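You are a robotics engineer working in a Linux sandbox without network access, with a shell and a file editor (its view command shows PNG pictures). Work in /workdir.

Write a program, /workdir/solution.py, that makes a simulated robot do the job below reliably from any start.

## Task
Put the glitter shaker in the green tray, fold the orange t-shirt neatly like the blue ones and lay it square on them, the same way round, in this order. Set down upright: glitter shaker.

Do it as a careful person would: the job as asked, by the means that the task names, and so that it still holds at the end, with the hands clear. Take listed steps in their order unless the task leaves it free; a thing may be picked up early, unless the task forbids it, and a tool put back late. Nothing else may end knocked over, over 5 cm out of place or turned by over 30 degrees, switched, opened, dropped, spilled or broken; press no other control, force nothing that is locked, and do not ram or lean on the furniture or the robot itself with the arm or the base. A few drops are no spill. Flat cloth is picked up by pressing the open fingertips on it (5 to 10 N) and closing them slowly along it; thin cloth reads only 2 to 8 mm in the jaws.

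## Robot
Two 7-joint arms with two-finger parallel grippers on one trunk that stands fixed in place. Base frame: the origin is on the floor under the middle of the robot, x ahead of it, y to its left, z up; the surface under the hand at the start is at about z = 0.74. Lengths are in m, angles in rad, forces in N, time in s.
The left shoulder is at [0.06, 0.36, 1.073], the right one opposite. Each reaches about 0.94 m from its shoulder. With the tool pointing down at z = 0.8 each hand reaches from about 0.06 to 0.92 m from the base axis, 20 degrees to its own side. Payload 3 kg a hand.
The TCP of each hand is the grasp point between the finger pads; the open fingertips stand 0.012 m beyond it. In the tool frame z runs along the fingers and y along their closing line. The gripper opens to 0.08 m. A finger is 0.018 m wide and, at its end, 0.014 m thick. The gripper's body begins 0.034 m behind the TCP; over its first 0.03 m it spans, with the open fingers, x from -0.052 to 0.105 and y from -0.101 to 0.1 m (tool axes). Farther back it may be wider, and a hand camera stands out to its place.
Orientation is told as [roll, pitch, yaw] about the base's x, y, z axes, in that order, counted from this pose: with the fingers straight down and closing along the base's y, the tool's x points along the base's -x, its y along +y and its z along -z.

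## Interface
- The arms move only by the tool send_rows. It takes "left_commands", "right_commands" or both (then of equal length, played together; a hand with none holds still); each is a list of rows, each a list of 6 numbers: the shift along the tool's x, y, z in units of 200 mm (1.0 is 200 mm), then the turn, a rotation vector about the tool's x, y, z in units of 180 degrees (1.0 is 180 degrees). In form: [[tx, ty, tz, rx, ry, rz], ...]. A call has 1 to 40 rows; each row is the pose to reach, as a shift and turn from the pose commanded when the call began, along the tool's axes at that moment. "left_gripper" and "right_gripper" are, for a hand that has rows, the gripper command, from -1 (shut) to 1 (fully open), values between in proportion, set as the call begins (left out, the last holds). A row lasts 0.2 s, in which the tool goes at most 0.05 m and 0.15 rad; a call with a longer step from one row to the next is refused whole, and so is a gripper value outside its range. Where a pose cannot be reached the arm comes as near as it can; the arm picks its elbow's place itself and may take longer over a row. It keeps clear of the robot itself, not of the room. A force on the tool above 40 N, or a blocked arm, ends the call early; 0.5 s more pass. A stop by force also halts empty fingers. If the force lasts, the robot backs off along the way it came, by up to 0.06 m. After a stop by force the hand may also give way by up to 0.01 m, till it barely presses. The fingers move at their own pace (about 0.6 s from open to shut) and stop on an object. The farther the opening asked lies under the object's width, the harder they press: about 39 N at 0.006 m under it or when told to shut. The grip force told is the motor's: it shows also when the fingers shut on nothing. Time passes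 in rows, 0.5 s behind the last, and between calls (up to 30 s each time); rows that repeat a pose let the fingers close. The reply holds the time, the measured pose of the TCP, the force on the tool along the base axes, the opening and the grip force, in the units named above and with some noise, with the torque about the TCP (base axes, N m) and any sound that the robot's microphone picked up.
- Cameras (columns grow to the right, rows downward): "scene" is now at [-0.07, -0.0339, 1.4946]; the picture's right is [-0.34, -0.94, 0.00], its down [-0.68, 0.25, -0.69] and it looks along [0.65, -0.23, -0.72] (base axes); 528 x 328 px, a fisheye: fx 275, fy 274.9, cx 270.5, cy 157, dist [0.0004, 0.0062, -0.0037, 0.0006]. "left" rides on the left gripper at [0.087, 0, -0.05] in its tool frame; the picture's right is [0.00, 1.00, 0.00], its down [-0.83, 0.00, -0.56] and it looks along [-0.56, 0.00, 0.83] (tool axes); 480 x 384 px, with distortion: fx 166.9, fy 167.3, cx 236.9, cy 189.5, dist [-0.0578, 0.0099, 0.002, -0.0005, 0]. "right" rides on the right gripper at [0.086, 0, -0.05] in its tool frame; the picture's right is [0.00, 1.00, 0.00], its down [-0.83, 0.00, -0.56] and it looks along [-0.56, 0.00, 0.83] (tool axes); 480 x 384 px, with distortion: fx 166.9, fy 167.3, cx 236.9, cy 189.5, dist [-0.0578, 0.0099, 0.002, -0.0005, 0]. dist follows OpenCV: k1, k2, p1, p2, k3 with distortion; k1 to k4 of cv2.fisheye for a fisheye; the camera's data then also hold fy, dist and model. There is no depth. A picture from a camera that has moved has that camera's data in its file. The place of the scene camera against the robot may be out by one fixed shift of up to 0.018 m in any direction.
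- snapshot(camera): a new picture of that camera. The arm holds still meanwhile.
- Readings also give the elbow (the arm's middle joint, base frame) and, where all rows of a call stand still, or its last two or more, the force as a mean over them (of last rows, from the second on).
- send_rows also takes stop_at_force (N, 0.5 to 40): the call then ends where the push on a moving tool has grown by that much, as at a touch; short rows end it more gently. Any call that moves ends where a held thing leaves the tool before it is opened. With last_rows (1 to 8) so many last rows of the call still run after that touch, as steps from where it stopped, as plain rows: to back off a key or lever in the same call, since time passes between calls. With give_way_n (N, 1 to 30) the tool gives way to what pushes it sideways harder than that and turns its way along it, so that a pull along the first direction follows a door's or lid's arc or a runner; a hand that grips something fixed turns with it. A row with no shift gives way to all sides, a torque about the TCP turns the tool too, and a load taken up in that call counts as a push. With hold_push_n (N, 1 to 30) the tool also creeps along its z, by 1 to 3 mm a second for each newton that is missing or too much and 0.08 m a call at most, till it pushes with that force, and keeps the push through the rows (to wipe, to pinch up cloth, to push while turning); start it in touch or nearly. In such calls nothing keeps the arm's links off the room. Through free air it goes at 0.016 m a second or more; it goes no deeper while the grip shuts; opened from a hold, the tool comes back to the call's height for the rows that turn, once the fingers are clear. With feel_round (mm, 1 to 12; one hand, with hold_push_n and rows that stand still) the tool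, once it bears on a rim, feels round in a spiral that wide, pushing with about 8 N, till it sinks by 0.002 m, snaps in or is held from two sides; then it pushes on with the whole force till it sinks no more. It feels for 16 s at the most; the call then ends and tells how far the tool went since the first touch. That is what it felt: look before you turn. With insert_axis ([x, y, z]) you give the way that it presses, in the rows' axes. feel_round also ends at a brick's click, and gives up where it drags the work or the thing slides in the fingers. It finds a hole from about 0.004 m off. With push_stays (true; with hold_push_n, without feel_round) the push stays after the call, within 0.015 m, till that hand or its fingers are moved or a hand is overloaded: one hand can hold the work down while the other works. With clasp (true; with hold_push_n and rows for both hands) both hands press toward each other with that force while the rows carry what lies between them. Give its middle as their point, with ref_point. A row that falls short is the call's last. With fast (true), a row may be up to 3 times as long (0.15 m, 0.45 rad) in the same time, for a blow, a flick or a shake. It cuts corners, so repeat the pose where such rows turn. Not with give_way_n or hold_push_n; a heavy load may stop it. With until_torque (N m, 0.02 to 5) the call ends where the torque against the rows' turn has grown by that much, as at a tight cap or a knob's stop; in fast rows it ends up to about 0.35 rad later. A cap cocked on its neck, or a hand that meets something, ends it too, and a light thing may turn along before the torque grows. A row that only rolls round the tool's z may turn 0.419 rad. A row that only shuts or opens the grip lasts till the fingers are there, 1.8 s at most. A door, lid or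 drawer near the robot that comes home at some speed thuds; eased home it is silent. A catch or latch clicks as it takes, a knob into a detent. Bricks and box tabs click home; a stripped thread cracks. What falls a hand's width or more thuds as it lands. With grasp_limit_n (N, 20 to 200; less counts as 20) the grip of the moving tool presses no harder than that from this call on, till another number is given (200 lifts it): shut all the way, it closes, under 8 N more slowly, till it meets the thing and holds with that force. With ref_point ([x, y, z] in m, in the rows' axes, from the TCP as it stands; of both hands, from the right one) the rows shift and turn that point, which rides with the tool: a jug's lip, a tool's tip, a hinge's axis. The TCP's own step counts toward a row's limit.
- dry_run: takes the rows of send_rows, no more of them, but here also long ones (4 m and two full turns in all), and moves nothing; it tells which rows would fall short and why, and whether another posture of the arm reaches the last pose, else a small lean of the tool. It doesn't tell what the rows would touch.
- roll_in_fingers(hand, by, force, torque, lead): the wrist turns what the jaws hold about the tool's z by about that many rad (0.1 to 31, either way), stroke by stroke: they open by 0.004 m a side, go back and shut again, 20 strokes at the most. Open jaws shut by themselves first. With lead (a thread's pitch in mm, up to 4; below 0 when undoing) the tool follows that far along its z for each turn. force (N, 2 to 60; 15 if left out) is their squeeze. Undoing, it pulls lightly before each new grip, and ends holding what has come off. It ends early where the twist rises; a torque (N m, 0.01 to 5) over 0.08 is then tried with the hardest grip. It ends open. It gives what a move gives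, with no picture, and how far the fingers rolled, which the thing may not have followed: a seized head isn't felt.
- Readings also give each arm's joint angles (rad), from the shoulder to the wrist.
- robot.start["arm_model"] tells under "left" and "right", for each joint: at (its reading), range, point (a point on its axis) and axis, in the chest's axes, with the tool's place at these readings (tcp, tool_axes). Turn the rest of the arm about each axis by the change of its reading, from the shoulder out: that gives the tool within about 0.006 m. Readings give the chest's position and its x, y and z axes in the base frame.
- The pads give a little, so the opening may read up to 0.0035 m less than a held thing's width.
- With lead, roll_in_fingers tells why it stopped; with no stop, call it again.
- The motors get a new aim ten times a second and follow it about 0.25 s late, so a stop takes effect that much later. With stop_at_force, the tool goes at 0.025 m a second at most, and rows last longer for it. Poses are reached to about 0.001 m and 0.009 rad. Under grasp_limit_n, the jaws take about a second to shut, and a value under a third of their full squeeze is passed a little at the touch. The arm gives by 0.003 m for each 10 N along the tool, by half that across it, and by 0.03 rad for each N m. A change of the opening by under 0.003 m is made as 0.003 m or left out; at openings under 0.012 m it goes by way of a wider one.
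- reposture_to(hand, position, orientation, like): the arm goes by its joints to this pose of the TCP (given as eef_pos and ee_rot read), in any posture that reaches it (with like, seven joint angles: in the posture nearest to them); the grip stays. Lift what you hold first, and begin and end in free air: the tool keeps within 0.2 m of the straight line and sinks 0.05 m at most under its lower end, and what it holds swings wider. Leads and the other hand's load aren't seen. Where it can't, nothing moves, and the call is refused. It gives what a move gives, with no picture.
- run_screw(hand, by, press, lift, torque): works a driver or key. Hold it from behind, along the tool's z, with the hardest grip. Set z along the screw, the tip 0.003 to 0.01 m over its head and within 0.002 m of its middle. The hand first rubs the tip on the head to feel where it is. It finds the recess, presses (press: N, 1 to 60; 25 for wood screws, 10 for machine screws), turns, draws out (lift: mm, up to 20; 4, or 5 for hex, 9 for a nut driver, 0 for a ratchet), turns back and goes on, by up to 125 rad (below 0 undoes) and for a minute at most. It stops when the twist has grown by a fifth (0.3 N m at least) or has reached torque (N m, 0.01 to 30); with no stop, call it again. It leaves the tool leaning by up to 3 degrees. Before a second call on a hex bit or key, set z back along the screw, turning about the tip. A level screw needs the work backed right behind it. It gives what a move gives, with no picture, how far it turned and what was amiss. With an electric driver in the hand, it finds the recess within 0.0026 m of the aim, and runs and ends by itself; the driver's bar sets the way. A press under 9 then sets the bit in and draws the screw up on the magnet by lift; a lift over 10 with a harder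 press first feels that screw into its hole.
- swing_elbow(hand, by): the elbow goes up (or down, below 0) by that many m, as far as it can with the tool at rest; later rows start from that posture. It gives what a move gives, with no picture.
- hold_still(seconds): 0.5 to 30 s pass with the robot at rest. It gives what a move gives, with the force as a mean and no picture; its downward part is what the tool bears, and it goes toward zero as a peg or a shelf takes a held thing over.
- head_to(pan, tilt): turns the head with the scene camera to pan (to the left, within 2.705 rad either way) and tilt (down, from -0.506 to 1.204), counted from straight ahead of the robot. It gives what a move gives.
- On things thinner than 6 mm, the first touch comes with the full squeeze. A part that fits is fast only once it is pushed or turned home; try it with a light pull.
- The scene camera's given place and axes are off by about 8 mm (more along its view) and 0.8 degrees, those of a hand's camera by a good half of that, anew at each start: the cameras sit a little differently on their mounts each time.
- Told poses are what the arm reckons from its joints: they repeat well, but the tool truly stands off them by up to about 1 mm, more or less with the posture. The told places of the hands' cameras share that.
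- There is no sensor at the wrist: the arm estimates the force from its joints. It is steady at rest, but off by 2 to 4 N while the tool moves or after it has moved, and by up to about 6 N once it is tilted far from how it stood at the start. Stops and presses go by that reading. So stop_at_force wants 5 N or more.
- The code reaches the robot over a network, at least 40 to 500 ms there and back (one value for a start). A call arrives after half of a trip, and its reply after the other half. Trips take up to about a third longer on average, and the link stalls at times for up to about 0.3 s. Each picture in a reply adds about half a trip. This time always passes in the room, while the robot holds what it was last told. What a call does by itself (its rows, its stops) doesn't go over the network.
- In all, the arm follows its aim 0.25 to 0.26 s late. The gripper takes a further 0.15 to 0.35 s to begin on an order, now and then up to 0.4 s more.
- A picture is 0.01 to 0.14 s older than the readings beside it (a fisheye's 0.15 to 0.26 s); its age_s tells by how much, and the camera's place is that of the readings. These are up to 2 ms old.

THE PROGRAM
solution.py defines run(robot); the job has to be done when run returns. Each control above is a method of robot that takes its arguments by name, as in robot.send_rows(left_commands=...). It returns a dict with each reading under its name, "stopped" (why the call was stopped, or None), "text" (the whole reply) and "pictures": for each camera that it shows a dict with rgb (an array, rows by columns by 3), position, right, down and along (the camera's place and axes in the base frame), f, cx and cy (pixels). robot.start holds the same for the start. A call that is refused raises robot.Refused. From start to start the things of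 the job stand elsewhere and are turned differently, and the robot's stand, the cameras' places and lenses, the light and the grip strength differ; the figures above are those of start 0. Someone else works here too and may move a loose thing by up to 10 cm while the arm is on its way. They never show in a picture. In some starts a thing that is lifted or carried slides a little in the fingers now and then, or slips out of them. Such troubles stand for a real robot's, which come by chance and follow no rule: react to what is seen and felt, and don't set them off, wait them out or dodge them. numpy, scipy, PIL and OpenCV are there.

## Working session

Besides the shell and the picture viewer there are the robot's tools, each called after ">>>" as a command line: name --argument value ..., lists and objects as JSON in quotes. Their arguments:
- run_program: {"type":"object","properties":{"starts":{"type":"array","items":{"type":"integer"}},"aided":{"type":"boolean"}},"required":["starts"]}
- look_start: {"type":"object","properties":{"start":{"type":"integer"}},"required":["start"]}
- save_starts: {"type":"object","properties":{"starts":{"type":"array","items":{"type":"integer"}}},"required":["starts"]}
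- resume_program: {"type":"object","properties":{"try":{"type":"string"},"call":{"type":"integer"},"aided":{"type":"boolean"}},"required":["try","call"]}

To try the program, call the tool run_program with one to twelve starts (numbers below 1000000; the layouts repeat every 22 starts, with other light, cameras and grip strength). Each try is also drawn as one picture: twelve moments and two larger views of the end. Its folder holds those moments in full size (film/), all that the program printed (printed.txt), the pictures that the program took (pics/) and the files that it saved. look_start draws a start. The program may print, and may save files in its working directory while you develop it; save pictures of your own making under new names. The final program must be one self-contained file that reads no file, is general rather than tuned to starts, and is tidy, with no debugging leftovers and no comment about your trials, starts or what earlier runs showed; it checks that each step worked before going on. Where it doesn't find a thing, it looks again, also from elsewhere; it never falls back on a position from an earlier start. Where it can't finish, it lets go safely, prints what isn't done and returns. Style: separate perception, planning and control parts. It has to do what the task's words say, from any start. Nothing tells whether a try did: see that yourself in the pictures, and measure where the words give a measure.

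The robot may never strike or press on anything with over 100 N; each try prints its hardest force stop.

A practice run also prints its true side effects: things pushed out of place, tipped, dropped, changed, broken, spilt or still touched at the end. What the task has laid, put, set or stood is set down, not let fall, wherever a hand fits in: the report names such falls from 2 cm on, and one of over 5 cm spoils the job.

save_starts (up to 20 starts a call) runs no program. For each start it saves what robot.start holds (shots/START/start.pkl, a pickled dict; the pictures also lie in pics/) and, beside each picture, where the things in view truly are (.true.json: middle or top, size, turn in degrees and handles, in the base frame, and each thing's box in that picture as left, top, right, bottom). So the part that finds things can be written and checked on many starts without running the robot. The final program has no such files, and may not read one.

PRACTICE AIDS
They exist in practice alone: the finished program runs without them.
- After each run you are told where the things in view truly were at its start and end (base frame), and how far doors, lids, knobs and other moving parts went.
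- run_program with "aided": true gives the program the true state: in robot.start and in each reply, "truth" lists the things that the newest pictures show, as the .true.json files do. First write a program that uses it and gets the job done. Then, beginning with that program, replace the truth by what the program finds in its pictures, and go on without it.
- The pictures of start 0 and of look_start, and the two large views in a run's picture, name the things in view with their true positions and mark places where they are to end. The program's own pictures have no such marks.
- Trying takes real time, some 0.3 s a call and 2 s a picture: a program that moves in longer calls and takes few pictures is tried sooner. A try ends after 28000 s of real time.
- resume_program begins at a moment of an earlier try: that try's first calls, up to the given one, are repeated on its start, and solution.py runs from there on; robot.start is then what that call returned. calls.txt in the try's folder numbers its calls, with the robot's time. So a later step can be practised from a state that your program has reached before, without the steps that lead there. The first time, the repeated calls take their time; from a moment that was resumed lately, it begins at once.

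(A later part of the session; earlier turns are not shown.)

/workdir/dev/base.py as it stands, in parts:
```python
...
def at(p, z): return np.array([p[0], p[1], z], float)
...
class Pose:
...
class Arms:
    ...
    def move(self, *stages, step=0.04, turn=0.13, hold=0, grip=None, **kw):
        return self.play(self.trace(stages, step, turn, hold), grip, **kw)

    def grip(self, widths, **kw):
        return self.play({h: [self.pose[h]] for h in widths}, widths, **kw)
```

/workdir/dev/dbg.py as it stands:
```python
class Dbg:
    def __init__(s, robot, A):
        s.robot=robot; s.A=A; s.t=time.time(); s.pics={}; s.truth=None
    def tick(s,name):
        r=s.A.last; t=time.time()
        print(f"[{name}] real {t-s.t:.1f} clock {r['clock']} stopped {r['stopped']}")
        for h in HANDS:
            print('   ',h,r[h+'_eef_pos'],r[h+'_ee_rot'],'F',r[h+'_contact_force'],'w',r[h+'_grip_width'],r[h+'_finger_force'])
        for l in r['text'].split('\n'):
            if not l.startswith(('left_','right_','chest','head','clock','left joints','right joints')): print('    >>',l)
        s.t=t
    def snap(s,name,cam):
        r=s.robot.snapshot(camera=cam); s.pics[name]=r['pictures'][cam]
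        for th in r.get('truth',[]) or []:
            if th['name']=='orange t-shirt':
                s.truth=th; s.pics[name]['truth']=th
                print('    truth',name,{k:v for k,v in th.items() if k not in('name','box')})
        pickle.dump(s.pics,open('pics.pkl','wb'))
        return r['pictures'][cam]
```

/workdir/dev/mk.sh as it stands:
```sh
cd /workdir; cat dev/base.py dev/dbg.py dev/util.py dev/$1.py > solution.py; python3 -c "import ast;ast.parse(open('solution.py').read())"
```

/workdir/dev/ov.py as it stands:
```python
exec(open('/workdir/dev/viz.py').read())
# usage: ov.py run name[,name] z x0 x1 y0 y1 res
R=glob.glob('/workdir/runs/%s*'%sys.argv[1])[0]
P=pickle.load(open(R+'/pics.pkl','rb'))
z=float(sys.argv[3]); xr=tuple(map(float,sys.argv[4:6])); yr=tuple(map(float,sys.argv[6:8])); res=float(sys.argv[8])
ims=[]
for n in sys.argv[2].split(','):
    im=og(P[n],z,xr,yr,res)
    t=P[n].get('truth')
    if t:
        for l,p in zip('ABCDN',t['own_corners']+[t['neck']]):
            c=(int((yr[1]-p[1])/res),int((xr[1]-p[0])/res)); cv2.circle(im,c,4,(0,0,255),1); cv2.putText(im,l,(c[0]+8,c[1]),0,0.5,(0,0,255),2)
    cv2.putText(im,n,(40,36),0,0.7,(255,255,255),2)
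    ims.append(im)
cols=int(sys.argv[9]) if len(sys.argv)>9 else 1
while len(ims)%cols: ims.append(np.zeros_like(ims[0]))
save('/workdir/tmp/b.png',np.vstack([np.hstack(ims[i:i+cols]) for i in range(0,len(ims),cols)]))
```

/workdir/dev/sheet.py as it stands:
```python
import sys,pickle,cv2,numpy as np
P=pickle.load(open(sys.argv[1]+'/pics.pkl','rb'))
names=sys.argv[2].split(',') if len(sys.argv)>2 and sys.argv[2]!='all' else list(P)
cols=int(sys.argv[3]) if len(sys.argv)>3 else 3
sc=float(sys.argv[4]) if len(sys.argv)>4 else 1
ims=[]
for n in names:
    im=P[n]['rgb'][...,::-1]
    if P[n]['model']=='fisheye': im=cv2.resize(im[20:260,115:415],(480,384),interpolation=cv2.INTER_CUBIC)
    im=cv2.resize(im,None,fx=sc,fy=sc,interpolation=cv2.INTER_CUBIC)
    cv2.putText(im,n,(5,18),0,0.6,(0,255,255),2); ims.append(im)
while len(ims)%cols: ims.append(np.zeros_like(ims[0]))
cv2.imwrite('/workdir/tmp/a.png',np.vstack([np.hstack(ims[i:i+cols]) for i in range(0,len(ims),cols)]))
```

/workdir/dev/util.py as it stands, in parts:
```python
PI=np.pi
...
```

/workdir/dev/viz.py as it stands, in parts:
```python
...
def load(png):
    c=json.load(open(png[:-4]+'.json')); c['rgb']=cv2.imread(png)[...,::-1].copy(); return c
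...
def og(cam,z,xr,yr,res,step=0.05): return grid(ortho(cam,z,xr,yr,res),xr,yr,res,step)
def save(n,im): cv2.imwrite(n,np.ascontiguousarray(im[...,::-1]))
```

View /workdir/runs/030_start0/film.png

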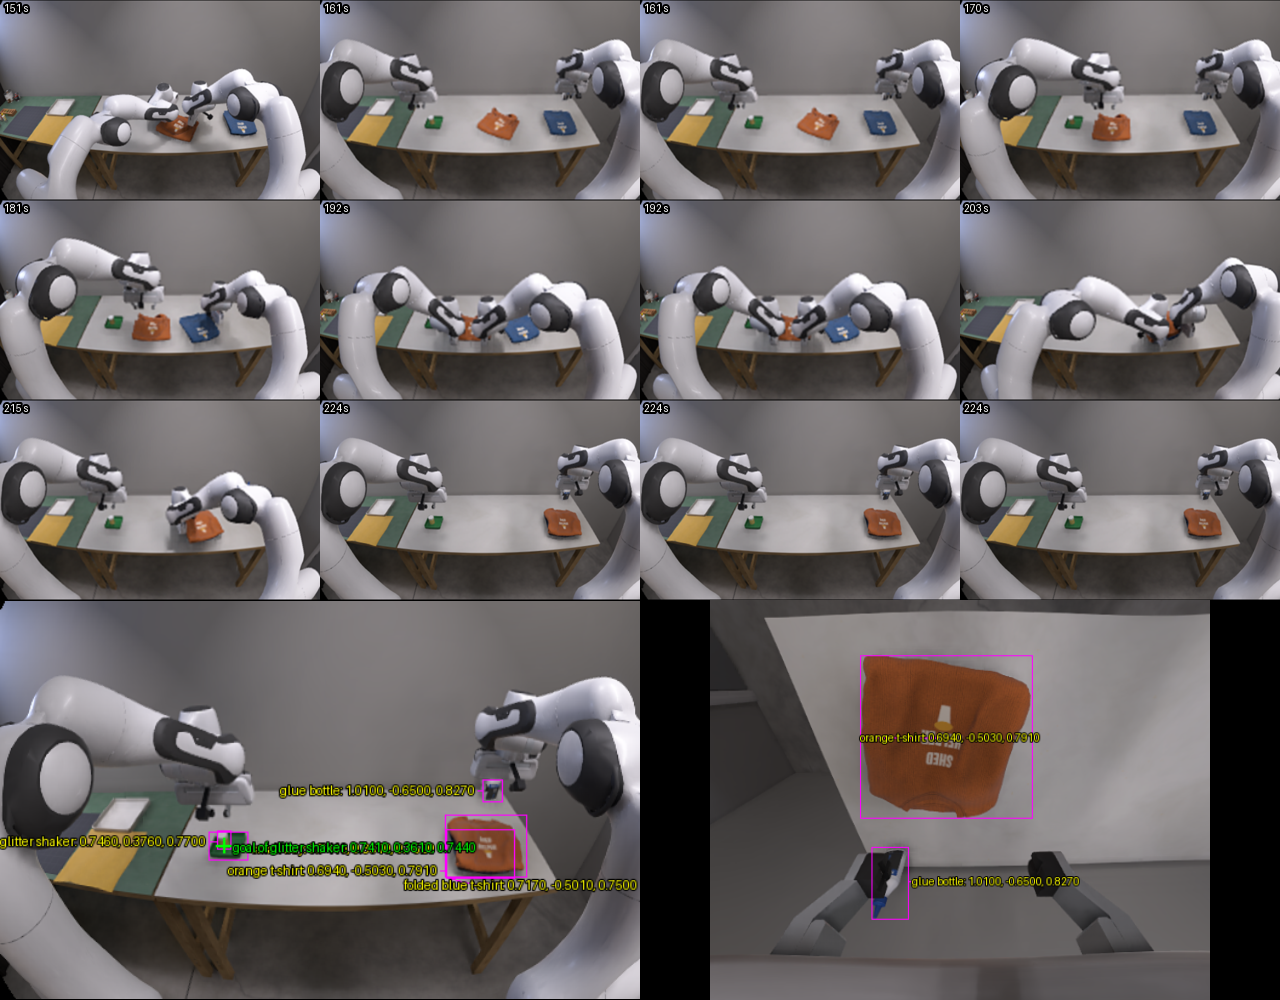

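```bash
cd /workdir; cat dev/viz.py; python3 dev/ov.py 007 l0 0.755 0.55 0.88 -0.26 0.3 0.0004 1; ls runs/00[456]_start0 runs/002_start1; cat dev/e3.py
```

```text
import numpy as np, cv2, json, pickle, glob, os, sys
exec(open('/workdir/dev/cam.py').read())
def load(png):
    c=json.load(open(png[:-4]+'.json')); c['rgb']=cv2.imread(png)[...,::-1].copy(); return c
def grid(im,xr,yr,res,step=0.05):
    im=np.ascontiguousarray(im)
    for x in np.arange(np.ceil(xr[0]/step)*step,xr[1],step):
        r=int(round((xr[1]-x)/res)); cv2.putText(im,'%.2f'%x,(0,r+4),0,0.4,(255,255,0),1)
        for y in np.arange(np.ceil(yr[0]/step)*step,yr[1],step):
            c=int(round((yr[1]-y)/res)); cv2.drawMarker(im,(c,r),(0,255,255),cv2.MARKER_CROSS,5)
    for y in np.arange(np.ceil(yr[0]/step)*step,yr[1],step):
        c=int(round((yr[1]-y)/res)); cv2.putText(im,'%.2f'%y,(c-16,12),0,0.4,(255,255,0),1)
    return im
def og(cam,z,xr,yr,res,step=0.05): return grid(ortho(cam,z,xr,yr,res),xr,yr,res,step)
def save(n,im): cv2.imwrite(n,np.ascontiguousarray(im[...,::-1]))
runs/002_start1:
pics

runs/004_start0:
calls.txt
film
film.png
pics
pics.pkl
printed.txt
solution.py

runs/005_start0:
calls.txt
film
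film.png
pics
pics.pkl
printed.txt
solution.py

runs/006_start0:
calls.txt
film
film.png
pics
pics.pkl
printed.txt
solution.py
def up(p,z): return np.array([p[0],p[1],z])
def tilt(Q,ang,az=0.0):
    ax=np.array([np.sin(az),-np.cos(az),0.0])
    return Rot.from_rotvec(ax*ang).as_matrix()@Q
def run(robot):
    A = Arms(robot); D=Dbg(robot,A)
    robot.head_to(pan=0.0,tilt=0.6)
    S=[0.706,-0.282]; M=[0.55,-0.02]; T=[0.745,0.37]
    Q=ori(0); Q2=ori(0)
    A.move({'right':(up(S,0.87),Q),'left':([0.45,0.4,1.0],Q)},step=0.048)
    A.move({'right':(up(S,0.772),Q)})
    A.play({'right':[A.cmd['right']]},grip={'right':-1},grasp_limit_n=20); D.tick('grab')
    A.move({'right':(up(S,0.86),Q)},step=0.048)
    A.move({'right':(up(M,0.86),Q)},step=0.048)
    A.move({'right':(up(M,0.7725),Q)},step=0.03); D.tick('down')
    A.play({'right':[A.cmd['right']]},grip={'right':1},grasp_limit_n=200)
    A.move({'right':(up(M,0.87),Q)},step=0.048)
    A.move({'right':([0.55,-0.35,0.95],ori(np.pi/2))},step=0.048)
    A.move({'left':(up(M,0.87),Q)},step=0.048)
    A.move({'left':(up(M,0.772),Q)})
    A.play({'left':[A.cmd['left']]},grip={'left':-1},grasp_limit_n=20); D.tick('grab')
    A.move({'left':(up(M,0.87),Q)},step=0.048)
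    A.move({'left':(up(T,0.87),Q)},step=0.048)
    A.move({'left':(up(T,0.7765),Q)},step=0.03); D.tick('down')
    A.play({'left':[A.cmd['left']]},grip={'left':0.35},grasp_limit_n=200)
    A.move({'left':(up(T,0.87),Q)},step=0.048)
    QL=ori(-np.pi/2); QR=ori(np.pi/2)
    L=np.array([0.712,0.243,0.0]); R=np.array([0.678,-0.200,0.0])
    A.move({'left':(up(L,0.85),QL),'right':(up(R,0.85),QR)},grip={'left':0.0,'right':0.3}); D.tick('above')
    D.snap('l0','left')
    A.move({'left':(up(L,0.7535),QL),'right':(up(R,0.7535),QR)},step=0.02); D.tick('touch')
    A.play({h:[A.cmd[h]] for h in HANDS},grip={'left':-1,'right':-1}); D.tick('shut')
    A.move({'left':(up(L,0.85),QL),'right':(up(R,0.85),QR)},step=0.03); D.tick('lift')
    c=-0.02; s=0.24
    def two(x,z,t=0,s=s): return {'left':([x,c+s,z],tilt(QL,t)),'right':([x,c-s,z],tilt(QR,t))}
    A.move(two(0.70,1.22,0.2),step=0.045); D.tick('lift2')
    A.move(two(0.87,1.17,0.7),step=0.03,hold=2); D.tick('far')
    D.snap('s4','scene')
    A.move(two(0.85,1.11,0.7),step=0.03)
    A.move(two(0.53,0.84,0),step=0.04); D.tick('lay')
    D.snap('s5','scene'); D.snap('l5','left')
    A.move(two(0.45,0.81,0),step=0.04); D.tick('lay2')
    D.snap('s6','scene'); D.snap('l6','left')
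    A.move(two(0.50,0.80,0),step=0.04)
    A.move(two(0.60,0.765,0),step=0.04); D.tick('back')
    D.snap('s7','scene'); D.snap('l7','left')
    A.play({h:[A.cmd[h]] for h in HANDS},grip={'left':0,'right':0}); D.tick('open')
    A.move(two(0.60,0.85,0),step=0.04)
    A.move({'left':([0.62,0.1,1.05],ori(0,0.3)),'right':([0.5,-0.4,1.05],QR)},step=0.048,grip={'left':1,'right':1}); D.tick('look')
    D.snap('l8','left'); D.snap('s8','scene')
```

View /workdir/tmp/b.png

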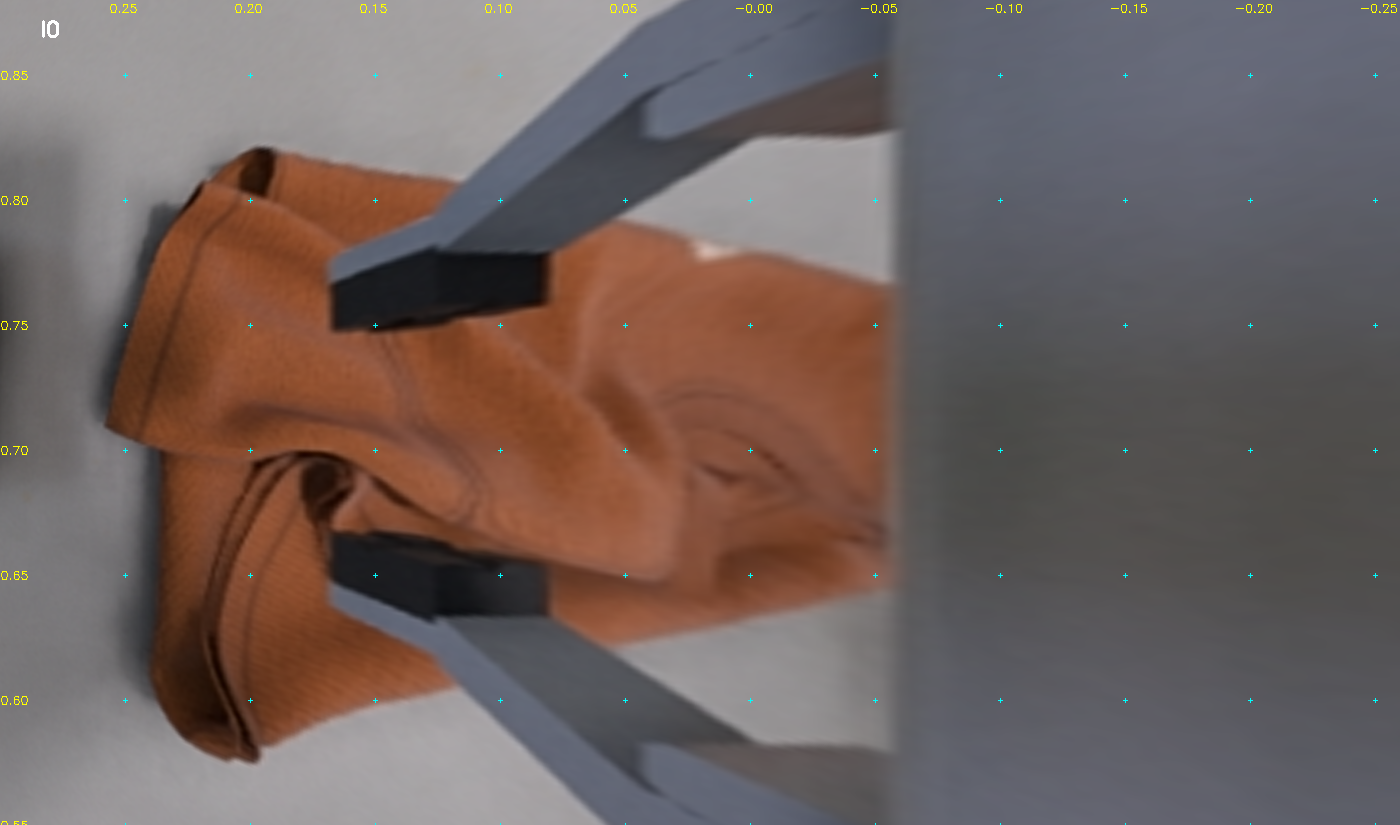

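```bash
cd /workdir; cat > dev/e26.py <<'E'
def run(robot):
    A = Arms(robot); P={}
    def snap(name,cam):
        r=robot.snapshot(camera=cam); P[name]=r['pictures'][cam]; P[name]['things']=r['truth']
        P[name]['read']={k:v for k,v in r.items() if k not in('pictures','text','truth')}
        for t in r['truth']:
            if t['name']=='orange t-shirt': P[name]['truth']=t
    A.move(dict(left=Pose([0.62,0.33,1.02],0,[0,0]),right=Pose([0.68,-0.47,1.02],0,[0,0])),step=0.048)
    robot.head_to(pan=0.0,tilt=0.75)
    snap('s0','scene'); snap('l0','left'); snap('r0','right')
    A.move(dict(left=Pose([0.66,0.12,1.04],0,[-0.1,0]),right=Pose([0.66,-0.22,1.04],0,[-0.1,0])),step=0.048)
    snap('l1','left'); snap('r1','right')
    t=P['l1'].get('truth') or P['s0']['truth']; C=np.array(t['own_corners'][2][:2]); Dd=np.array(t['own_corners'][3][:2])
    L,R=(C,Dd) if C[1]>Dd[1] else (Dd,C)
    A.move(dict(left=Pose(at(L+[-0.02,-0.09],0.91),-PI/2),right=Pose(at(R+[0,0.06],0.91),PI/2)),step=0.048)
    snap('l2','left'); snap('r2','right')
    pickle.dump(P,open('pics.pkl','wb'))
E
bash dev/mk.sh e26
```

```text
(no output)
```

>>> run_program --starts '[0,1,2,3,4,5,6,7,8,9,10]' --aided true

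```text
start 0: the program ran to its end; ended at 9 s after 11 calls; force stops 0; side effects: none; picture: runs/031_start0/film.png
truly, at the start (base frame, m): glitter shaker middle [0.706, -0.282, 0.766], turned 119.0 degrees; green tray top [0.74, 0.353, 0.744], turned -93.0 degrees; orange t-shirt middle [0.704, 0.06, 0.75], its own corners (two of the hem, then the upper outer ends) [[0.644, 0.157, 0.767], [0.622, 0.117, 0.742], [0.71, 0.245, 0.758], [0.664, -0.209, 0.741]], the middle of its top edge [0.67, -0.019, 0.772], 42% lying open; small tray middle [0.74, 0.353, 0.752], turned -93.0 degrees
truly, at the end (base frame, m): glitter shaker middle [0.706, -0.282, 0.766], turned 119.0 degrees; green tray top [0.74, 0.353, 0.744], turned -93.0 degrees; orange t-shirt middle [0.704, 0.06, 0.75], its own corners (two of the hem, then the upper outer ends) [[0.644, 0.157, 0.767], [0.622, 0.117, 0.742], [0.71, 0.245, 0.758], [0.664, -0.209, 0.741]], the middle of its top edge [0.67, -0.019, 0.772], 42% lying open; small tray middle [0.74, 0.353, 0.752], turned -93.0 degrees; folded blue t-shirt middle [0.719, -0.49, 0.771], turned -92.0 degrees; folded blue t-shirt middle [0.728, -0.501, 0.75], turned -95.0 degrees

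start 1: the program ran to its end; ended at 12 s after 11 calls; force stops 0; side effects: none; picture: runs/031_start1/film.png
truly, at the start (base frame, m): glitter shaker middle [0.626, -0.147, 0.766], turned 40.0 degrees; green tray top [0.696, 0.459, 0.744], turned -90.0 degrees; orange t-shirt middle [0.681, 0.139, 0.75], its own corners (two of the hem, then the upper outer ends) [[0.613, 0.23, 0.767], [0.594, 0.188, 0.742], [0.671, 0.324, 0.757], [0.665, -0.133, 0.741]], the middle of its top edge [0.654, 0.058, 0.772], 42% lying open; folded blue t-shirt middle [0.697, -0.363, 0.771], turned -82.0 degrees; folded blue t-shirt middle [0.711, -0.364, 0.75], turned -85.0 degrees; small tray middle [0.696, 0.459, 0.752], turned -90.0 degrees
truly, at the end (base frame, m): glitter shaker middle [0.626, -0.147, 0.766], turned 40.0 degrees; green tray top [0.696, 0.459, 0.744], turned -90.0 degrees; orange t-shirt middle [0.681, 0.139, 0.75], its own corners (two of the hem, then the upper outer ends) [[0.613, 0.23, 0.767], [0.594, 0.188, 0.742], [0.671, 0.324, 0.757], [0.665, -0.133, 0.741]], the middle of its top edge [0.654, 0.058, 0.772], 42% lying open; small tray middle [0.696, 0.459, 0.752], turned -90.0 degrees; folded blue t-shirt middle [0.697, -0.363, 0.771], turned -82.0 degrees; folded blue t-shirt middle [0.711, -0.364, 0.75], turned -85.0 degrees

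start 2: the program ran to its end; ended at 11 s after 11 calls; force stops 0; side effects: none; picture: runs/031_start2/film.png
truly, at the start (base frame, m): glitter shaker middle [0.601, -0.095, 0.766], turned 126.0 degrees; green tray top [0.816, 0.404, 0.744], turned -93.0 degrees; orange t-shirt middle [0.703, 0.163, 0.75], its own corners (two of the hem, then the upper outer ends) [[0.64, 0.257, 0.767], [0.619, 0.216, 0.742], [0.704, 0.347, 0.758], [0.672, -0.108, 0.741]], the middle of its top edge [0.672, 0.083, 0.772], 42% lying open; folded blue t-shirt middle [0.715, -0.383, 0.771], turned -82.0 degrees; small tray middle [0.816, 0.404, 0.752], turned -93.0 degrees; folded blue t-shirt middle [0.728, -0.383, 0.75], turned -84.0 degrees
truly, at the end (base frame, m): glitter shaker middle [0.601, -0.095, 0.766], turned 126.0 degrees; green tray top [0.816, 0.404, 0.744], turned -93.0 degrees; orange t-shirt middle [0.703, 0.163, 0.75], its own corners (two of the hem, then the upper outer ends) [[0.64, 0.257, 0.767], [0.619, 0.216, 0.742], [0.704, 0.347, 0.758], [0.672, -0.108, 0.741]], the middle of its top edge [0.672, 0.083, 0.772], 42% lying open; small tray middle [0.816, 0.404, 0.752], turned -93.0 degrees; folded blue t-shirt middle [0.715, -0.383, 0.771], turned -82.0 degrees; folded blue t-shirt middle [0.728, -0.383, 0.75], turned -84.0 degrees

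start 3: the program ran to its end; ended at 10 s after 11 calls; force stops 0; side effects: none; picture: runs/031_start3/film.png
truly, at the start (base frame, m): glitter shaker middle [0.651, -0.239, 0.766], turned -115.0 degrees; green tray top [0.706, 0.353, 0.744], turned -100.0 degrees; orange t-shirt middle [0.744, 0.058, 0.75], its own corners (two of the hem, then the upper outer ends) [[0.685, 0.155, 0.767], [0.662, 0.115, 0.742], [0.752, 0.243, 0.758], [0.703, -0.211, 0.741]], the middle of its top edge [0.71, -0.021, 0.772], 42% lying open; small tray middle [0.706, 0.353, 0.752], turned -100.0 degrees; folded blue t-shirt middle [0.81, -0.46, 0.771], turned -93.0 degrees
truly, at the end (base frame, m): glitter shaker middle [0.651, -0.239, 0.766], turned -115.0 degrees; green tray top [0.706, 0.353, 0.744], turned -100.0 degrees; orange t-shirt middle [0.744, 0.058, 0.75], its own corners (two of the hem, then the upper outer ends) [[0.685, 0.155, 0.767], [0.662, 0.115, 0.742], [0.752, 0.243, 0.758], [0.703, -0.211, 0.741]], the middle of its top edge [0.71, -0.021, 0.772], 42% lying open; small tray middle [0.706, 0.353, 0.752], turned -100.0 degrees; folded blue t-shirt middle [0.81, -0.46, 0.771], turned -93.0 degrees; folded blue t-shirt middle [0.819, -0.471, 0.75], turned -95.0 degrees

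start 4: the program ran to its end; ended at 12 s after 11 calls; force stops 0; side effects: none; picture: runs/031_start4/film.png
truly, at the start (base frame, m): glitter shaker middle [0.614, -0.151, 0.766], turned -164.0 degrees; green tray top [0.773, 0.347, 0.744], turned -77.0 degrees; orange t-shirt middle [0.79, 0.103, 0.75], its own corners (two of the hem, then the upper outer ends) [[0.739, 0.204, 0.767], [0.713, 0.166, 0.742], [0.813, 0.286, 0.758], [0.728, -0.162, 0.741]], the middle of its top edge [0.75, 0.027, 0.772], 42% lying open; folded blue t-shirt middle [0.77, -0.452, 0.771], turned -61.0 degrees; small tray middle [0.773, 0.347, 0.752], turned -77.0 degrees; folded blue t-shirt middle [0.782, -0.453, 0.75], turned -64.0 degrees
truly, at the end (base frame, m): glitter shaker middle [0.614, -0.151, 0.766], turned -164.0 degrees; green tray top [0.773, 0.347, 0.744], turned -77.0 degrees; orange t-shirt middle [0.79, 0.103, 0.75], its own corners (two of the hem, then the upper outer ends) [[0.739, 0.204, 0.767], [0.713, 0.166, 0.742], [0.813, 0.286, 0.758], [0.728, -0.162, 0.741]], the middle of its top edge [0.75, 0.027, 0.772], 42% lying open; small tray middle [0.773, 0.347, 0.752], turned -77.0 degrees; folded blue t-shirt middle [0.77, -0.452, 0.771], turned -61.0 degrees; folded blue t-shirt middle [0.782, -0.453, 0.75], turned -64.0 degrees

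start 5: the program ran to its end; ended at 13 s after 11 calls; force stops 0; side effects: none; picture: runs/031_start5/film.png
truly, at the start (base frame, m): glitter shaker middle [0.62, -0.21, 0.766], turned -159.0 degrees; green tray top [0.716, 0.352, 0.744], turned -115.0 degrees; orange t-shirt middle [0.713, 0.041, 0.75], its own corners (two of the hem, then the upper outer ends) [[0.647, 0.133, 0.767], [0.627, 0.091, 0.742], [0.706, 0.226, 0.758], [0.694, -0.231, 0.741]], the middle of its top edge [0.686, -0.04, 0.772], 42% lying open; small tray middle [0.716, 0.352, 0.752], turned -115.0 degrees; folded blue t-shirt middle [0.832, -0.44, 0.771], turned -86.0 degrees; folded blue t-shirt middle [0.844, -0.445, 0.75], turned -89.0 degrees
truly, at the end (base frame, m): glitter shaker middle [0.62, -0.21, 0.766], turned -159.0 degrees; green tray top [0.716, 0.352, 0.744], turned -115.0 degrees; orange t-shirt middle [0.713, 0.041, 0.75], its own corners (two of the hem, then the upper outer ends) [[0.647, 0.133, 0.767], [0.627, 0.091, 0.742], [0.706, 0.226, 0.758], [0.694, -0.231, 0.741]], the middle of its top edge [0.686, -0.04, 0.772], 42% lying open; small tray middle [0.716, 0.352, 0.752], turned -115.0 degrees; folded blue t-shirt middle [0.832, -0.44, 0.771], turned -86.0 degrees; folded blue t-shirt middle [0.844, -0.445, 0.75], turned -89.0 degrees

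start 6: the program ran to its end; ended at 11 s after 11 calls; force stops 0; side effects: none; picture: runs/031_start6/film.png
truly, at the start (base frame, m): glitter shaker middle [0.662, -0.22, 0.766], turned 36.0 degrees; green tray top [0.736, 0.392, 0.744], turned -91.0 degrees; orange t-shirt middle [0.785, 0.103, 0.75], its own corners (two of the hem, then the upper outer ends) [[0.719, 0.195, 0.767], [0.7, 0.154, 0.742], [0.779, 0.288, 0.758], [0.765, -0.169, 0.741]], the middle of its top edge [0.758, 0.022, 0.772], 42% lying open; small tray middle [0.736, 0.392, 0.752], turned -91.0 degrees
truly, at the end (base frame, m): glitter shaker middle [0.662, -0.22, 0.766], turned 36.0 degrees; green tray top [0.736, 0.392, 0.744], turned -91.0 degrees; orange t-shirt middle [0.785, 0.103, 0.75], its own corners (two of the hem, then the upper outer ends) [[0.719, 0.195, 0.767], [0.7, 0.154, 0.742], [0.779, 0.288, 0.758], [0.765, -0.169, 0.741]], the middle of its top edge [0.758, 0.022, 0.772], 42% lying open; small tray middle [0.736, 0.392, 0.752], turned -91.0 degrees; folded blue t-shirt middle [0.722, -0.433, 0.771], turned -106.0 degrees; folded blue t-shirt middle [0.729, -0.445, 0.75], turned -108.0 degrees

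start 7: the program ran to its end; ended at 15 s after 11 calls; force stops 0; side effects: none; picture: runs/031_start7/film.png
truly, at the start (base frame, m): glitter shaker middle [0.628, -0.2, 0.766], turned -127.0 degrees; green tray top [0.749, 0.37, 0.744], turned -69.0 degrees; orange t-shirt middle [0.815, 0.041, 0.75], its own corners (two of the hem, then the upper outer ends) [[0.745, 0.131, 0.767], [0.727, 0.089, 0.742], [0.802, 0.226, 0.758], [0.804, -0.231, 0.741]], the middle of its top edge [0.79, -0.041, 0.772], 42% lying open; small tray middle [0.749, 0.37, 0.752], turned -69.0 degrees; folded blue t-shirt middle [0.714, -0.446, 0.771], turned -91.0 degrees; folded blue t-shirt middle [0.724, -0.455, 0.75], turned -94.0 degrees
truly, at the end (base frame, m): glitter shaker middle [0.628, -0.2, 0.766], turned -127.0 degrees; green tray top [0.749, 0.37, 0.744], turned -69.0 degrees; orange t-shirt middle [0.815, 0.041, 0.75], its own corners (two of the hem, then the upper outer ends) [[0.745, 0.131, 0.767], [0.727, 0.089, 0.742], [0.802, 0.226, 0.758], [0.804, -0.231, 0.741]], the middle of its top edge [0.79, -0.041, 0.772], 42% lying open; small tray middle [0.749, 0.37, 0.752], turned -69.0 degrees; folded blue t-shirt middle [0.714, -0.446, 0.771], turned -91.0 degrees; folded blue t-shirt middle [0.724, -0.455, 0.75], turned -94.0 degrees

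start 8: the program ran to its end; ended at 9 s after 11 calls; force stops 0; side effects: none; picture: runs/031_start8/film.png
truly, at the start (base frame, m): glitter shaker middle [0.596, -0.227, 0.766], turned -88.0 degrees; green tray top [0.737, 0.363, 0.744], turned -104.0 degrees; orange t-shirt middle [0.788, 0.057, 0.75], its own corners (two of the hem, then the upper outer ends) [[0.714, 0.143, 0.767], [0.698, 0.1, 0.742], [0.766, 0.24, 0.758], [0.79, -0.216, 0.741]], the middle of its top edge [0.767, -0.026, 0.772], 42% lying open; small tray middle [0.737, 0.363, 0.752], turned -104.0 degrees; folded blue t-shirt middle [0.677, -0.481, 0.771], turned -78.0 degrees; folded blue t-shirt middle [0.691, -0.48, 0.75], turned -81.0 degrees
truly, at the end (base frame, m): glitter shaker middle [0.596, -0.227, 0.766], turned -88.0 degrees; green tray top [0.737, 0.363, 0.744], turned -104.0 degrees; orange t-shirt middle [0.788, 0.057, 0.75], its own corners (two of the hem, then the upper outer ends) [[0.714, 0.143, 0.767], [0.698, 0.1, 0.742], [0.766, 0.24, 0.758], [0.79, -0.216, 0.741]], the middle of its top edge [0.767, -0.026, 0.772], 42% lying open; small tray middle [0.737, 0.363, 0.752], turned -104.0 degrees; folded blue t-shirt middle [0.677, -0.481, 0.771], turned -78.0 degrees; folded blue t-shirt middle [0.691, -0.48, 0.75], turned -81.0 degrees

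start 9: the program ran to its end; ended at 10 s after 11 calls; force stops 0; side effects: none; picture: runs/031_start9/film.png
truly, at the start (base frame, m): glitter shaker middle [0.795, -0.336, 0.766], turned 140.0 degrees; green tray top [0.691, 0.269, 0.744], turned -60.0 degrees; orange t-shirt middle [0.772, -0.007, 0.75], its own corners (two of the hem, then the upper outer ends) [[0.705, 0.084, 0.767], [0.686, 0.043, 0.742], [0.764, 0.178, 0.758], [0.754, -0.279, 0.741]], the middle of its top edge [0.745, -0.088, 0.772], 42% lying open; small tray middle [0.691, 0.269, 0.752], turned -60.0 degrees; folded blue t-shirt middle [0.768, -0.55, 0.771], turned -63.0 degrees
truly, at the end (base frame, m): glitter shaker middle [0.795, -0.336, 0.766], turned 140.0 degrees; green tray top [0.691, 0.269, 0.744], turned -60.0 degrees; orange t-shirt middle [0.772, -0.007, 0.75], its own corners (two of the hem, then the upper outer ends) [[0.705, 0.084, 0.767], [0.686, 0.043, 0.742], [0.764, 0.178, 0.758], [0.754, -0.279, 0.741]], the middle of its top edge [0.745, -0.088, 0.772], 42% lying open; small tray middle [0.691, 0.269, 0.752], turned -60.0 degrees; folded blue t-shirt middle [0.768, -0.55, 0.771], turned -63.0 degrees; folded blue t-shirt middle [0.781, -0.552, 0.75], turned -65.0 degrees

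start 10: the program ran to its end; ended at 10 s after 11 calls; force stops 0; side effects: none; picture: runs/031_start10/film.png
truly, at the start (base frame, m): glitter shaker middle [0.734, -0.351, 0.766], turned 2.0 degrees; green tray top [0.616, 0.283, 0.744], turned -90.0 degrees; orange t-shirt middle [0.725, -0.001, 0.75], its own corners (two of the hem, then the upper outer ends) [[0.665, 0.096, 0.767], [0.643, 0.056, 0.742], [0.732, 0.184, 0.758], [0.685, -0.27, 0.741]], the middle of its top edge [0.691, -0.08, 0.772], 42% lying open; small tray middle [0.616, 0.283, 0.752], turned -90.0 degrees
truly, at the end (base frame, m): glitter shaker middle [0.734, -0.351, 0.766], turned 2.0 degrees; green tray top [0.616, 0.283, 0.744], turned -90.0 degrees; orange t-shirt middle [0.725, -0.001, 0.75], its own corners (two of the hem, then the upper outer ends) [[0.665, 0.096, 0.767], [0.643, 0.056, 0.742], [0.732, 0.184, 0.758], [0.685, -0.27, 0.741]], the middle of its top edge [0.691, -0.08, 0.772], 42% lying open; small tray middle [0.616, 0.283, 0.752], turned -90.0 degrees; folded blue t-shirt middle [0.804, -0.514, 0.771], turned -88.0 degrees; folded blue t-shirt middle [0.813, -0.52, 0.75], turned -90.0 degrees
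```

```bash
cd /workdir; cat > dev/multi.py <<'E'
exec(open('/workdir/dev/viz.py').read())
# usage: multi.py run starts name z x0 x1 y0 y1 res cols  (z=raw for plain pictures)
run,starts,names=sys.argv[1],sys.argv[2],sys.argv[3]
dirs=sorted(glob.glob('/workdir/runs/%s_start*'%run),key=lambda d:int(d.split('start')[-1])) if starts=='all' else ['/workdir/runs/%s_start%s'%(run,s) for s in starts.split(',')]
ims=[]
for R in dirs:
  try: P=pickle.load(open(R+'/pics.pkl','rb'))
  except Exception: P={}
  for n in names.split(','):
    if sys.argv[4]=='raw':
        sc=float(sys.argv[5]); cols=int(sys.argv[6])
        if n in P:
            im=P[n]['rgb']
            if P[n]['model']=='fisheye': im=im[20:260,115:415]
        else: im=np.zeros((384,480,3),np.uint8)
        im=cv2.resize(im,(int(480*sc),int(384*sc)),interpolation=cv2.INTER_AREA if sc<1 else cv2.INTER_CUBIC)
    else:
        z=float(sys.argv[4]); xr=tuple(map(float,sys.argv[5:7])); yr=tuple(map(float,sys.argv[7:9])); res=float(sys.argv[9]); cols=int(sys.argv[10])
        if n in P:
            im=og(P[n],z,xr,yr,res,0.05 if res<0.0011 else 0.1); t=P[n].get('truth')
            if t:
                for l,p in zip('ABCDN',t['own_corners']+[t['neck']]):
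                    c=(int((yr[1]-p[1])/res),int((xr[1]-p[0])/res)); cv2.circle(im,c,3,(0,0,255),1); cv2.putText(im,l,(c[0]+6,c[1]),0,0.45,(0,0,255),1)
        else: im=None
    if im is not None: cv2.putText(im,R.split('start')[-1]+' '+n,(36,30),0,0.55,(255,255,255),2)
    ims.append(im)
ref=[i for i in ims if i is not None][0]; ims=[np.zeros_like(ref) if i is None else i for i in ims]
while len(ims)%cols: ims.append(np.zeros_like(ref))
save('/workdir/tmp/b.png',np.vstack([np.hstack(ims[i:i+cols]) for i in range(0,len(ims),cols)]))
E
python3 dev/multi.py 031 0,1,2,3 l1,l2,r2 raw 1 3; cp tmp/b.png tmp/a.png; python3 dev/multi.py 031 0 l2 0.76 0.55 0.85 -0.02 0.3 0.0003 1
```

```text
(no output)
```

View /workdir/tmp/a.png

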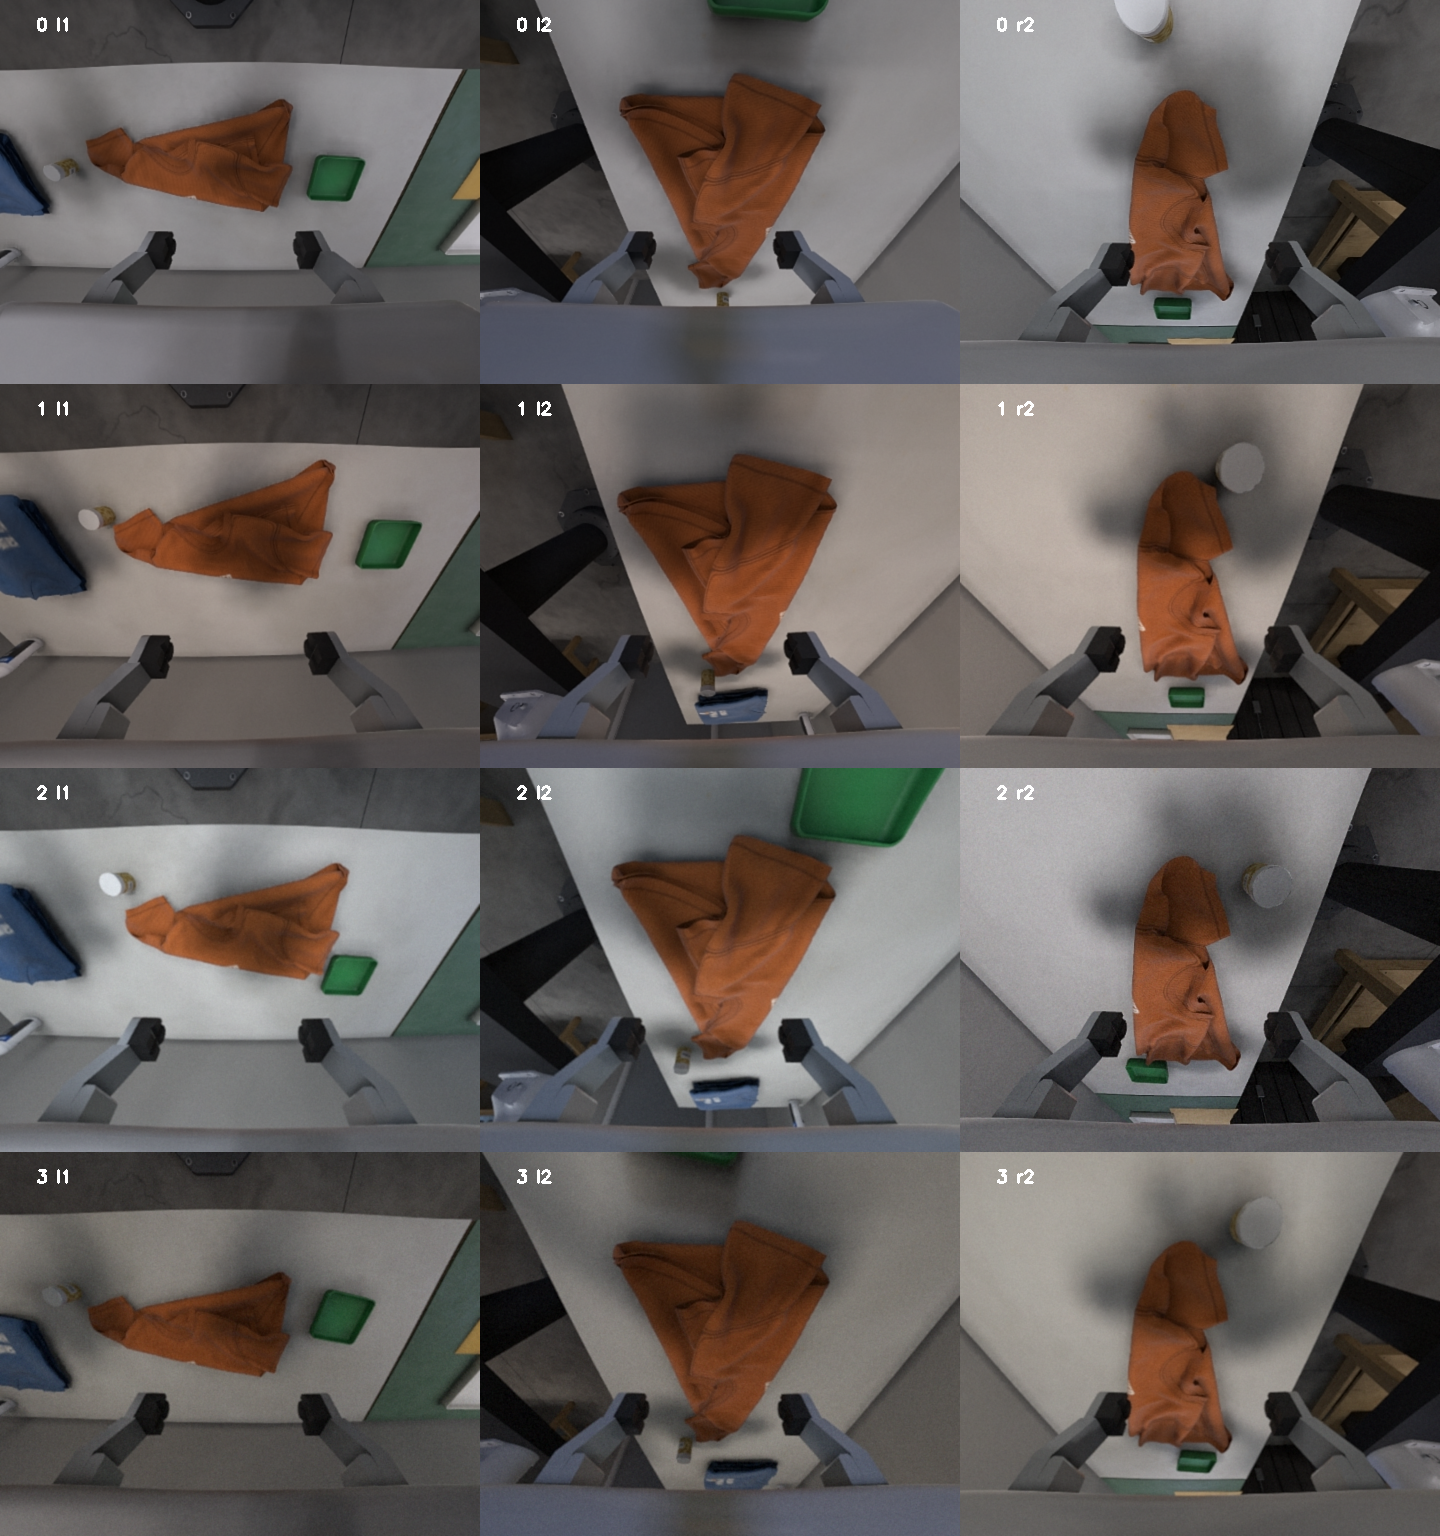

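View /workdir/tmp/b.png

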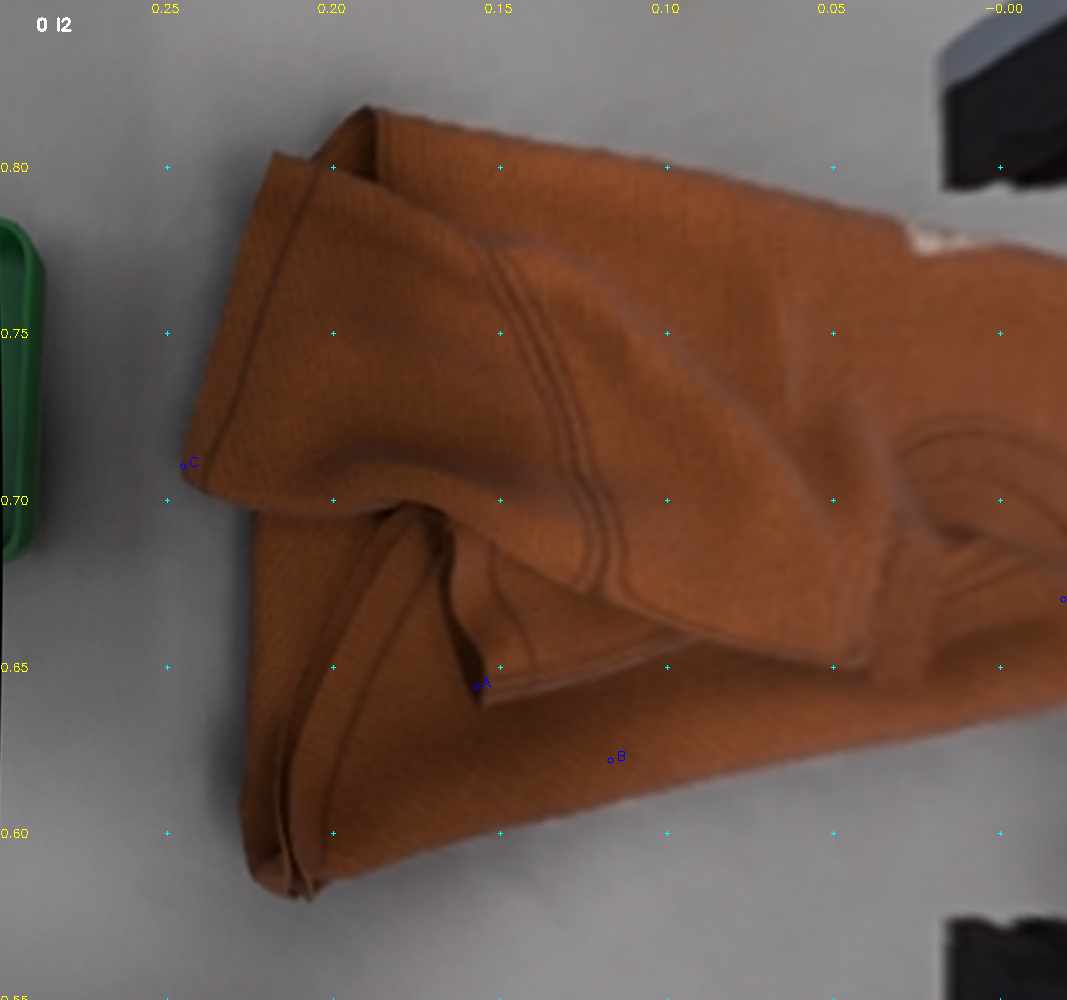

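```bash
cd /workdir; cat > dev/e27.py <<'E'
def run(robot):
    A = Arms(robot); D=Dbg(robot,A)
    g=np.array([0.618,-0.222])
    def R(y,z,**k): return dict(right=Pose([g[0],y,z],0),**k)
    A.move(dict(R(g[1],0.83),left=Pose([0.60,0.42,1.0],0)),step=0.048,grip={'right':0.035})
    if not A.move(R(g[1],0.7525),step=0.02): return
    D.tick('touch'); A.grip({'right':0}); D.tick('shut')
    r=0.21; yc=g[1]+r
    if not A.move(*[R(yc-r*np.cos(s),0.757+r*np.sin(s)*0.6) for s in (0.3,0.7,1.1,1.5)],step=0.03): return
    D.snap('s1','scene'); D.snap('l1','left')
    if not A.move(*[R(yc-r*np.cos(s),0.757+r*np.sin(s)*0.6) for s in (1.9,2.3,2.7)],R(yc+r,0.772),step=0.03): return
    D.tick('fold'); A.grip({'right':0.03})
    A.move(R(yc+r+0.015,0.78),R(yc+r+0.015,0.85),dict(right=Pose([0.62,-0.3,1.0],0),left=Pose([0.60,0.12,1.0],0,[-0.1,0])))
    D.snap('l2','left'); D.snap('s2','scene')
E
bash dev/mk.sh e27
```

```text
(no output)
```

>>> resume_program --try "018_start0" --call 53 --aided true

```text
start 0: the program ran to its end; ended at 126 s after 11 calls; force stops 0; side effects: none; picture: runs/032_start0/film.png
truly, at the start (base frame, m): glitter shaker middle [0.706, -0.282, 0.766], turned 119.0 degrees; green tray top [0.74, 0.353, 0.744], turned -93.0 degrees; orange t-shirt middle [0.704, 0.06, 0.75], its own corners (two of the hem, then the upper outer ends) [[0.644, 0.157, 0.767], [0.622, 0.117, 0.742], [0.71, 0.245, 0.758], [0.664, -0.209, 0.741]], the middle of its top edge [0.67, -0.019, 0.772], 42% lying open; small tray middle [0.74, 0.353, 0.752], turned -93.0 degrees
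truly, at the end (base frame, m): glitter shaker middle [0.746, 0.376, 0.77], turned 120.0 degrees; green tray top [0.741, 0.361, 0.744], turned -91.0 degrees; orange t-shirt middle [0.62, 0.093, 0.753], its own corners (two of the hem, then the upper outer ends) [[0.64, 0.068, 0.759], [0.632, 0.036, 0.753], [0.659, 0.146, 0.755], [0.592, 0.153, 0.757]], the middle of its top edge [0.613, 0.243, 0.742], 35% lying open; folded blue t-shirt middle [0.719, -0.49, 0.771], turned -92.0 degrees; folded blue t-shirt middle [0.728, -0.501, 0.75], turned -95.0 degrees; small tray middle [0.741, 0.361, 0.752], turned -91.0 degrees
[touch] real 4.5 clock 112.5 stopped None
    left [0.6006, 0.4201, 1.0001] [-0.005, -0.002, -0.004] F [-0.4, -0.5, -0.4] w 0.0205 0.1
    right [0.6195, -0.2222, 0.7546] [0.004, -0.005, 0.002] F [-0.6, -2.0, 6.5] w 0.0353 0.1
[shut] real 8.8 clock 114.7 stopped None
    left [0.6005, 0.42, 1.0001] [-0.005, -0.002, -0.004] F [-0.6, -0.5, -0.3] w 0.0205 0.0
    right [0.619, -0.2225, 0.7548] [0.003, -0.009, -0.002] F [0.2, -1.3, 5.3] w 0.0021 39.1
    truth s1 {'centre': [0.621, 0.026, 0.757], 'corners': [[0.72, 0.202, 0.749], [0.545, 0.227, 0.751], [0.591, -0.226, 0.744], [0.697, -0.205, 0.749]], 'top_z': 0.879, 'own_corners': [[0.641, -0.099, 0.761], [0.62, -0.116, 0.745], [0.659, 0.121, 0.76], [0.594, 0.122, 0.765]], 'lies_open': 0.48, 'neck': [0.613, 0.218, 0.742]}
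    truth l1 {'centre': [0.621, 0.027, 0.757], 'corners': [[0.72, 0.202, 0.749], [0.545, 0.227, 0.751], [0.592, -0.226, 0.744], [0.697, -0.205, 0.749]], 'top_z': 0.879, 'own_corners': [[0.642, -0.098, 0.761], [0.62, -0.116, 0.745], [0.659, 0.121, 0.76], [0.594, 0.122, 0.765]], 'lies_open': 0.48, 'neck': [0.613, 0.218, 0.742]}
[fold] real 29.0 clock 120.3 stopped None
    left [0.6005, 0.4199, 1.0001] [-0.005, -0.002, -0.004] F [-0.7, -0.6, -0.5] w 0.0205 0.0
    right [0.617, 0.1973, 0.7727] [0.01, -0.017, 0.005] F [-0.4, -1.1, 1.7] w 0.0023 39.1
    truth l2 {'centre': [0.62, 0.093, 0.753], 'corners': [[0.546, 0.253, 0.751], [0.51, 0.007, 0.747], [0.636, -0.115, 0.761], [0.726, 0.221, 0.753]], 'top_z': 0.796, 'own_corners': [[0.64, 0.068, 0.759], [0.632, 0.036, 0.753], [0.659, 0.146, 0.755], [0.592, 0.153, 0.757]], 'lies_open': 0.35, 'neck': [0.613, 0.243, 0.742]}
    truth s2 {'centre': [0.62, 0.093, 0.753], 'corners': [[0.546, 0.253, 0.751], [0.51, 0.007, 0.747], [0.636, -0.115, 0.761], [0.726, 0.221, 0.753]], 'top_z': 0.796, 'own_corners': [[0.64, 0.068, 0.759], [0.632, 0.036, 0.753], [0.659, 0.146, 0.755], [0.592, 0.153, 0.757]], 'lies_open': 0.35, 'neck': [0.613, 0.243, 0.742]}
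```

```bash
cd /workdir; python3 dev/sheet.py runs/032_start0 all 2 1.2; tail -3 runs/032_start0/calls.txt
```

```text
62 126.3 s send_rows
63 126.3 s snapshot
64 126.4 s snapshot
```

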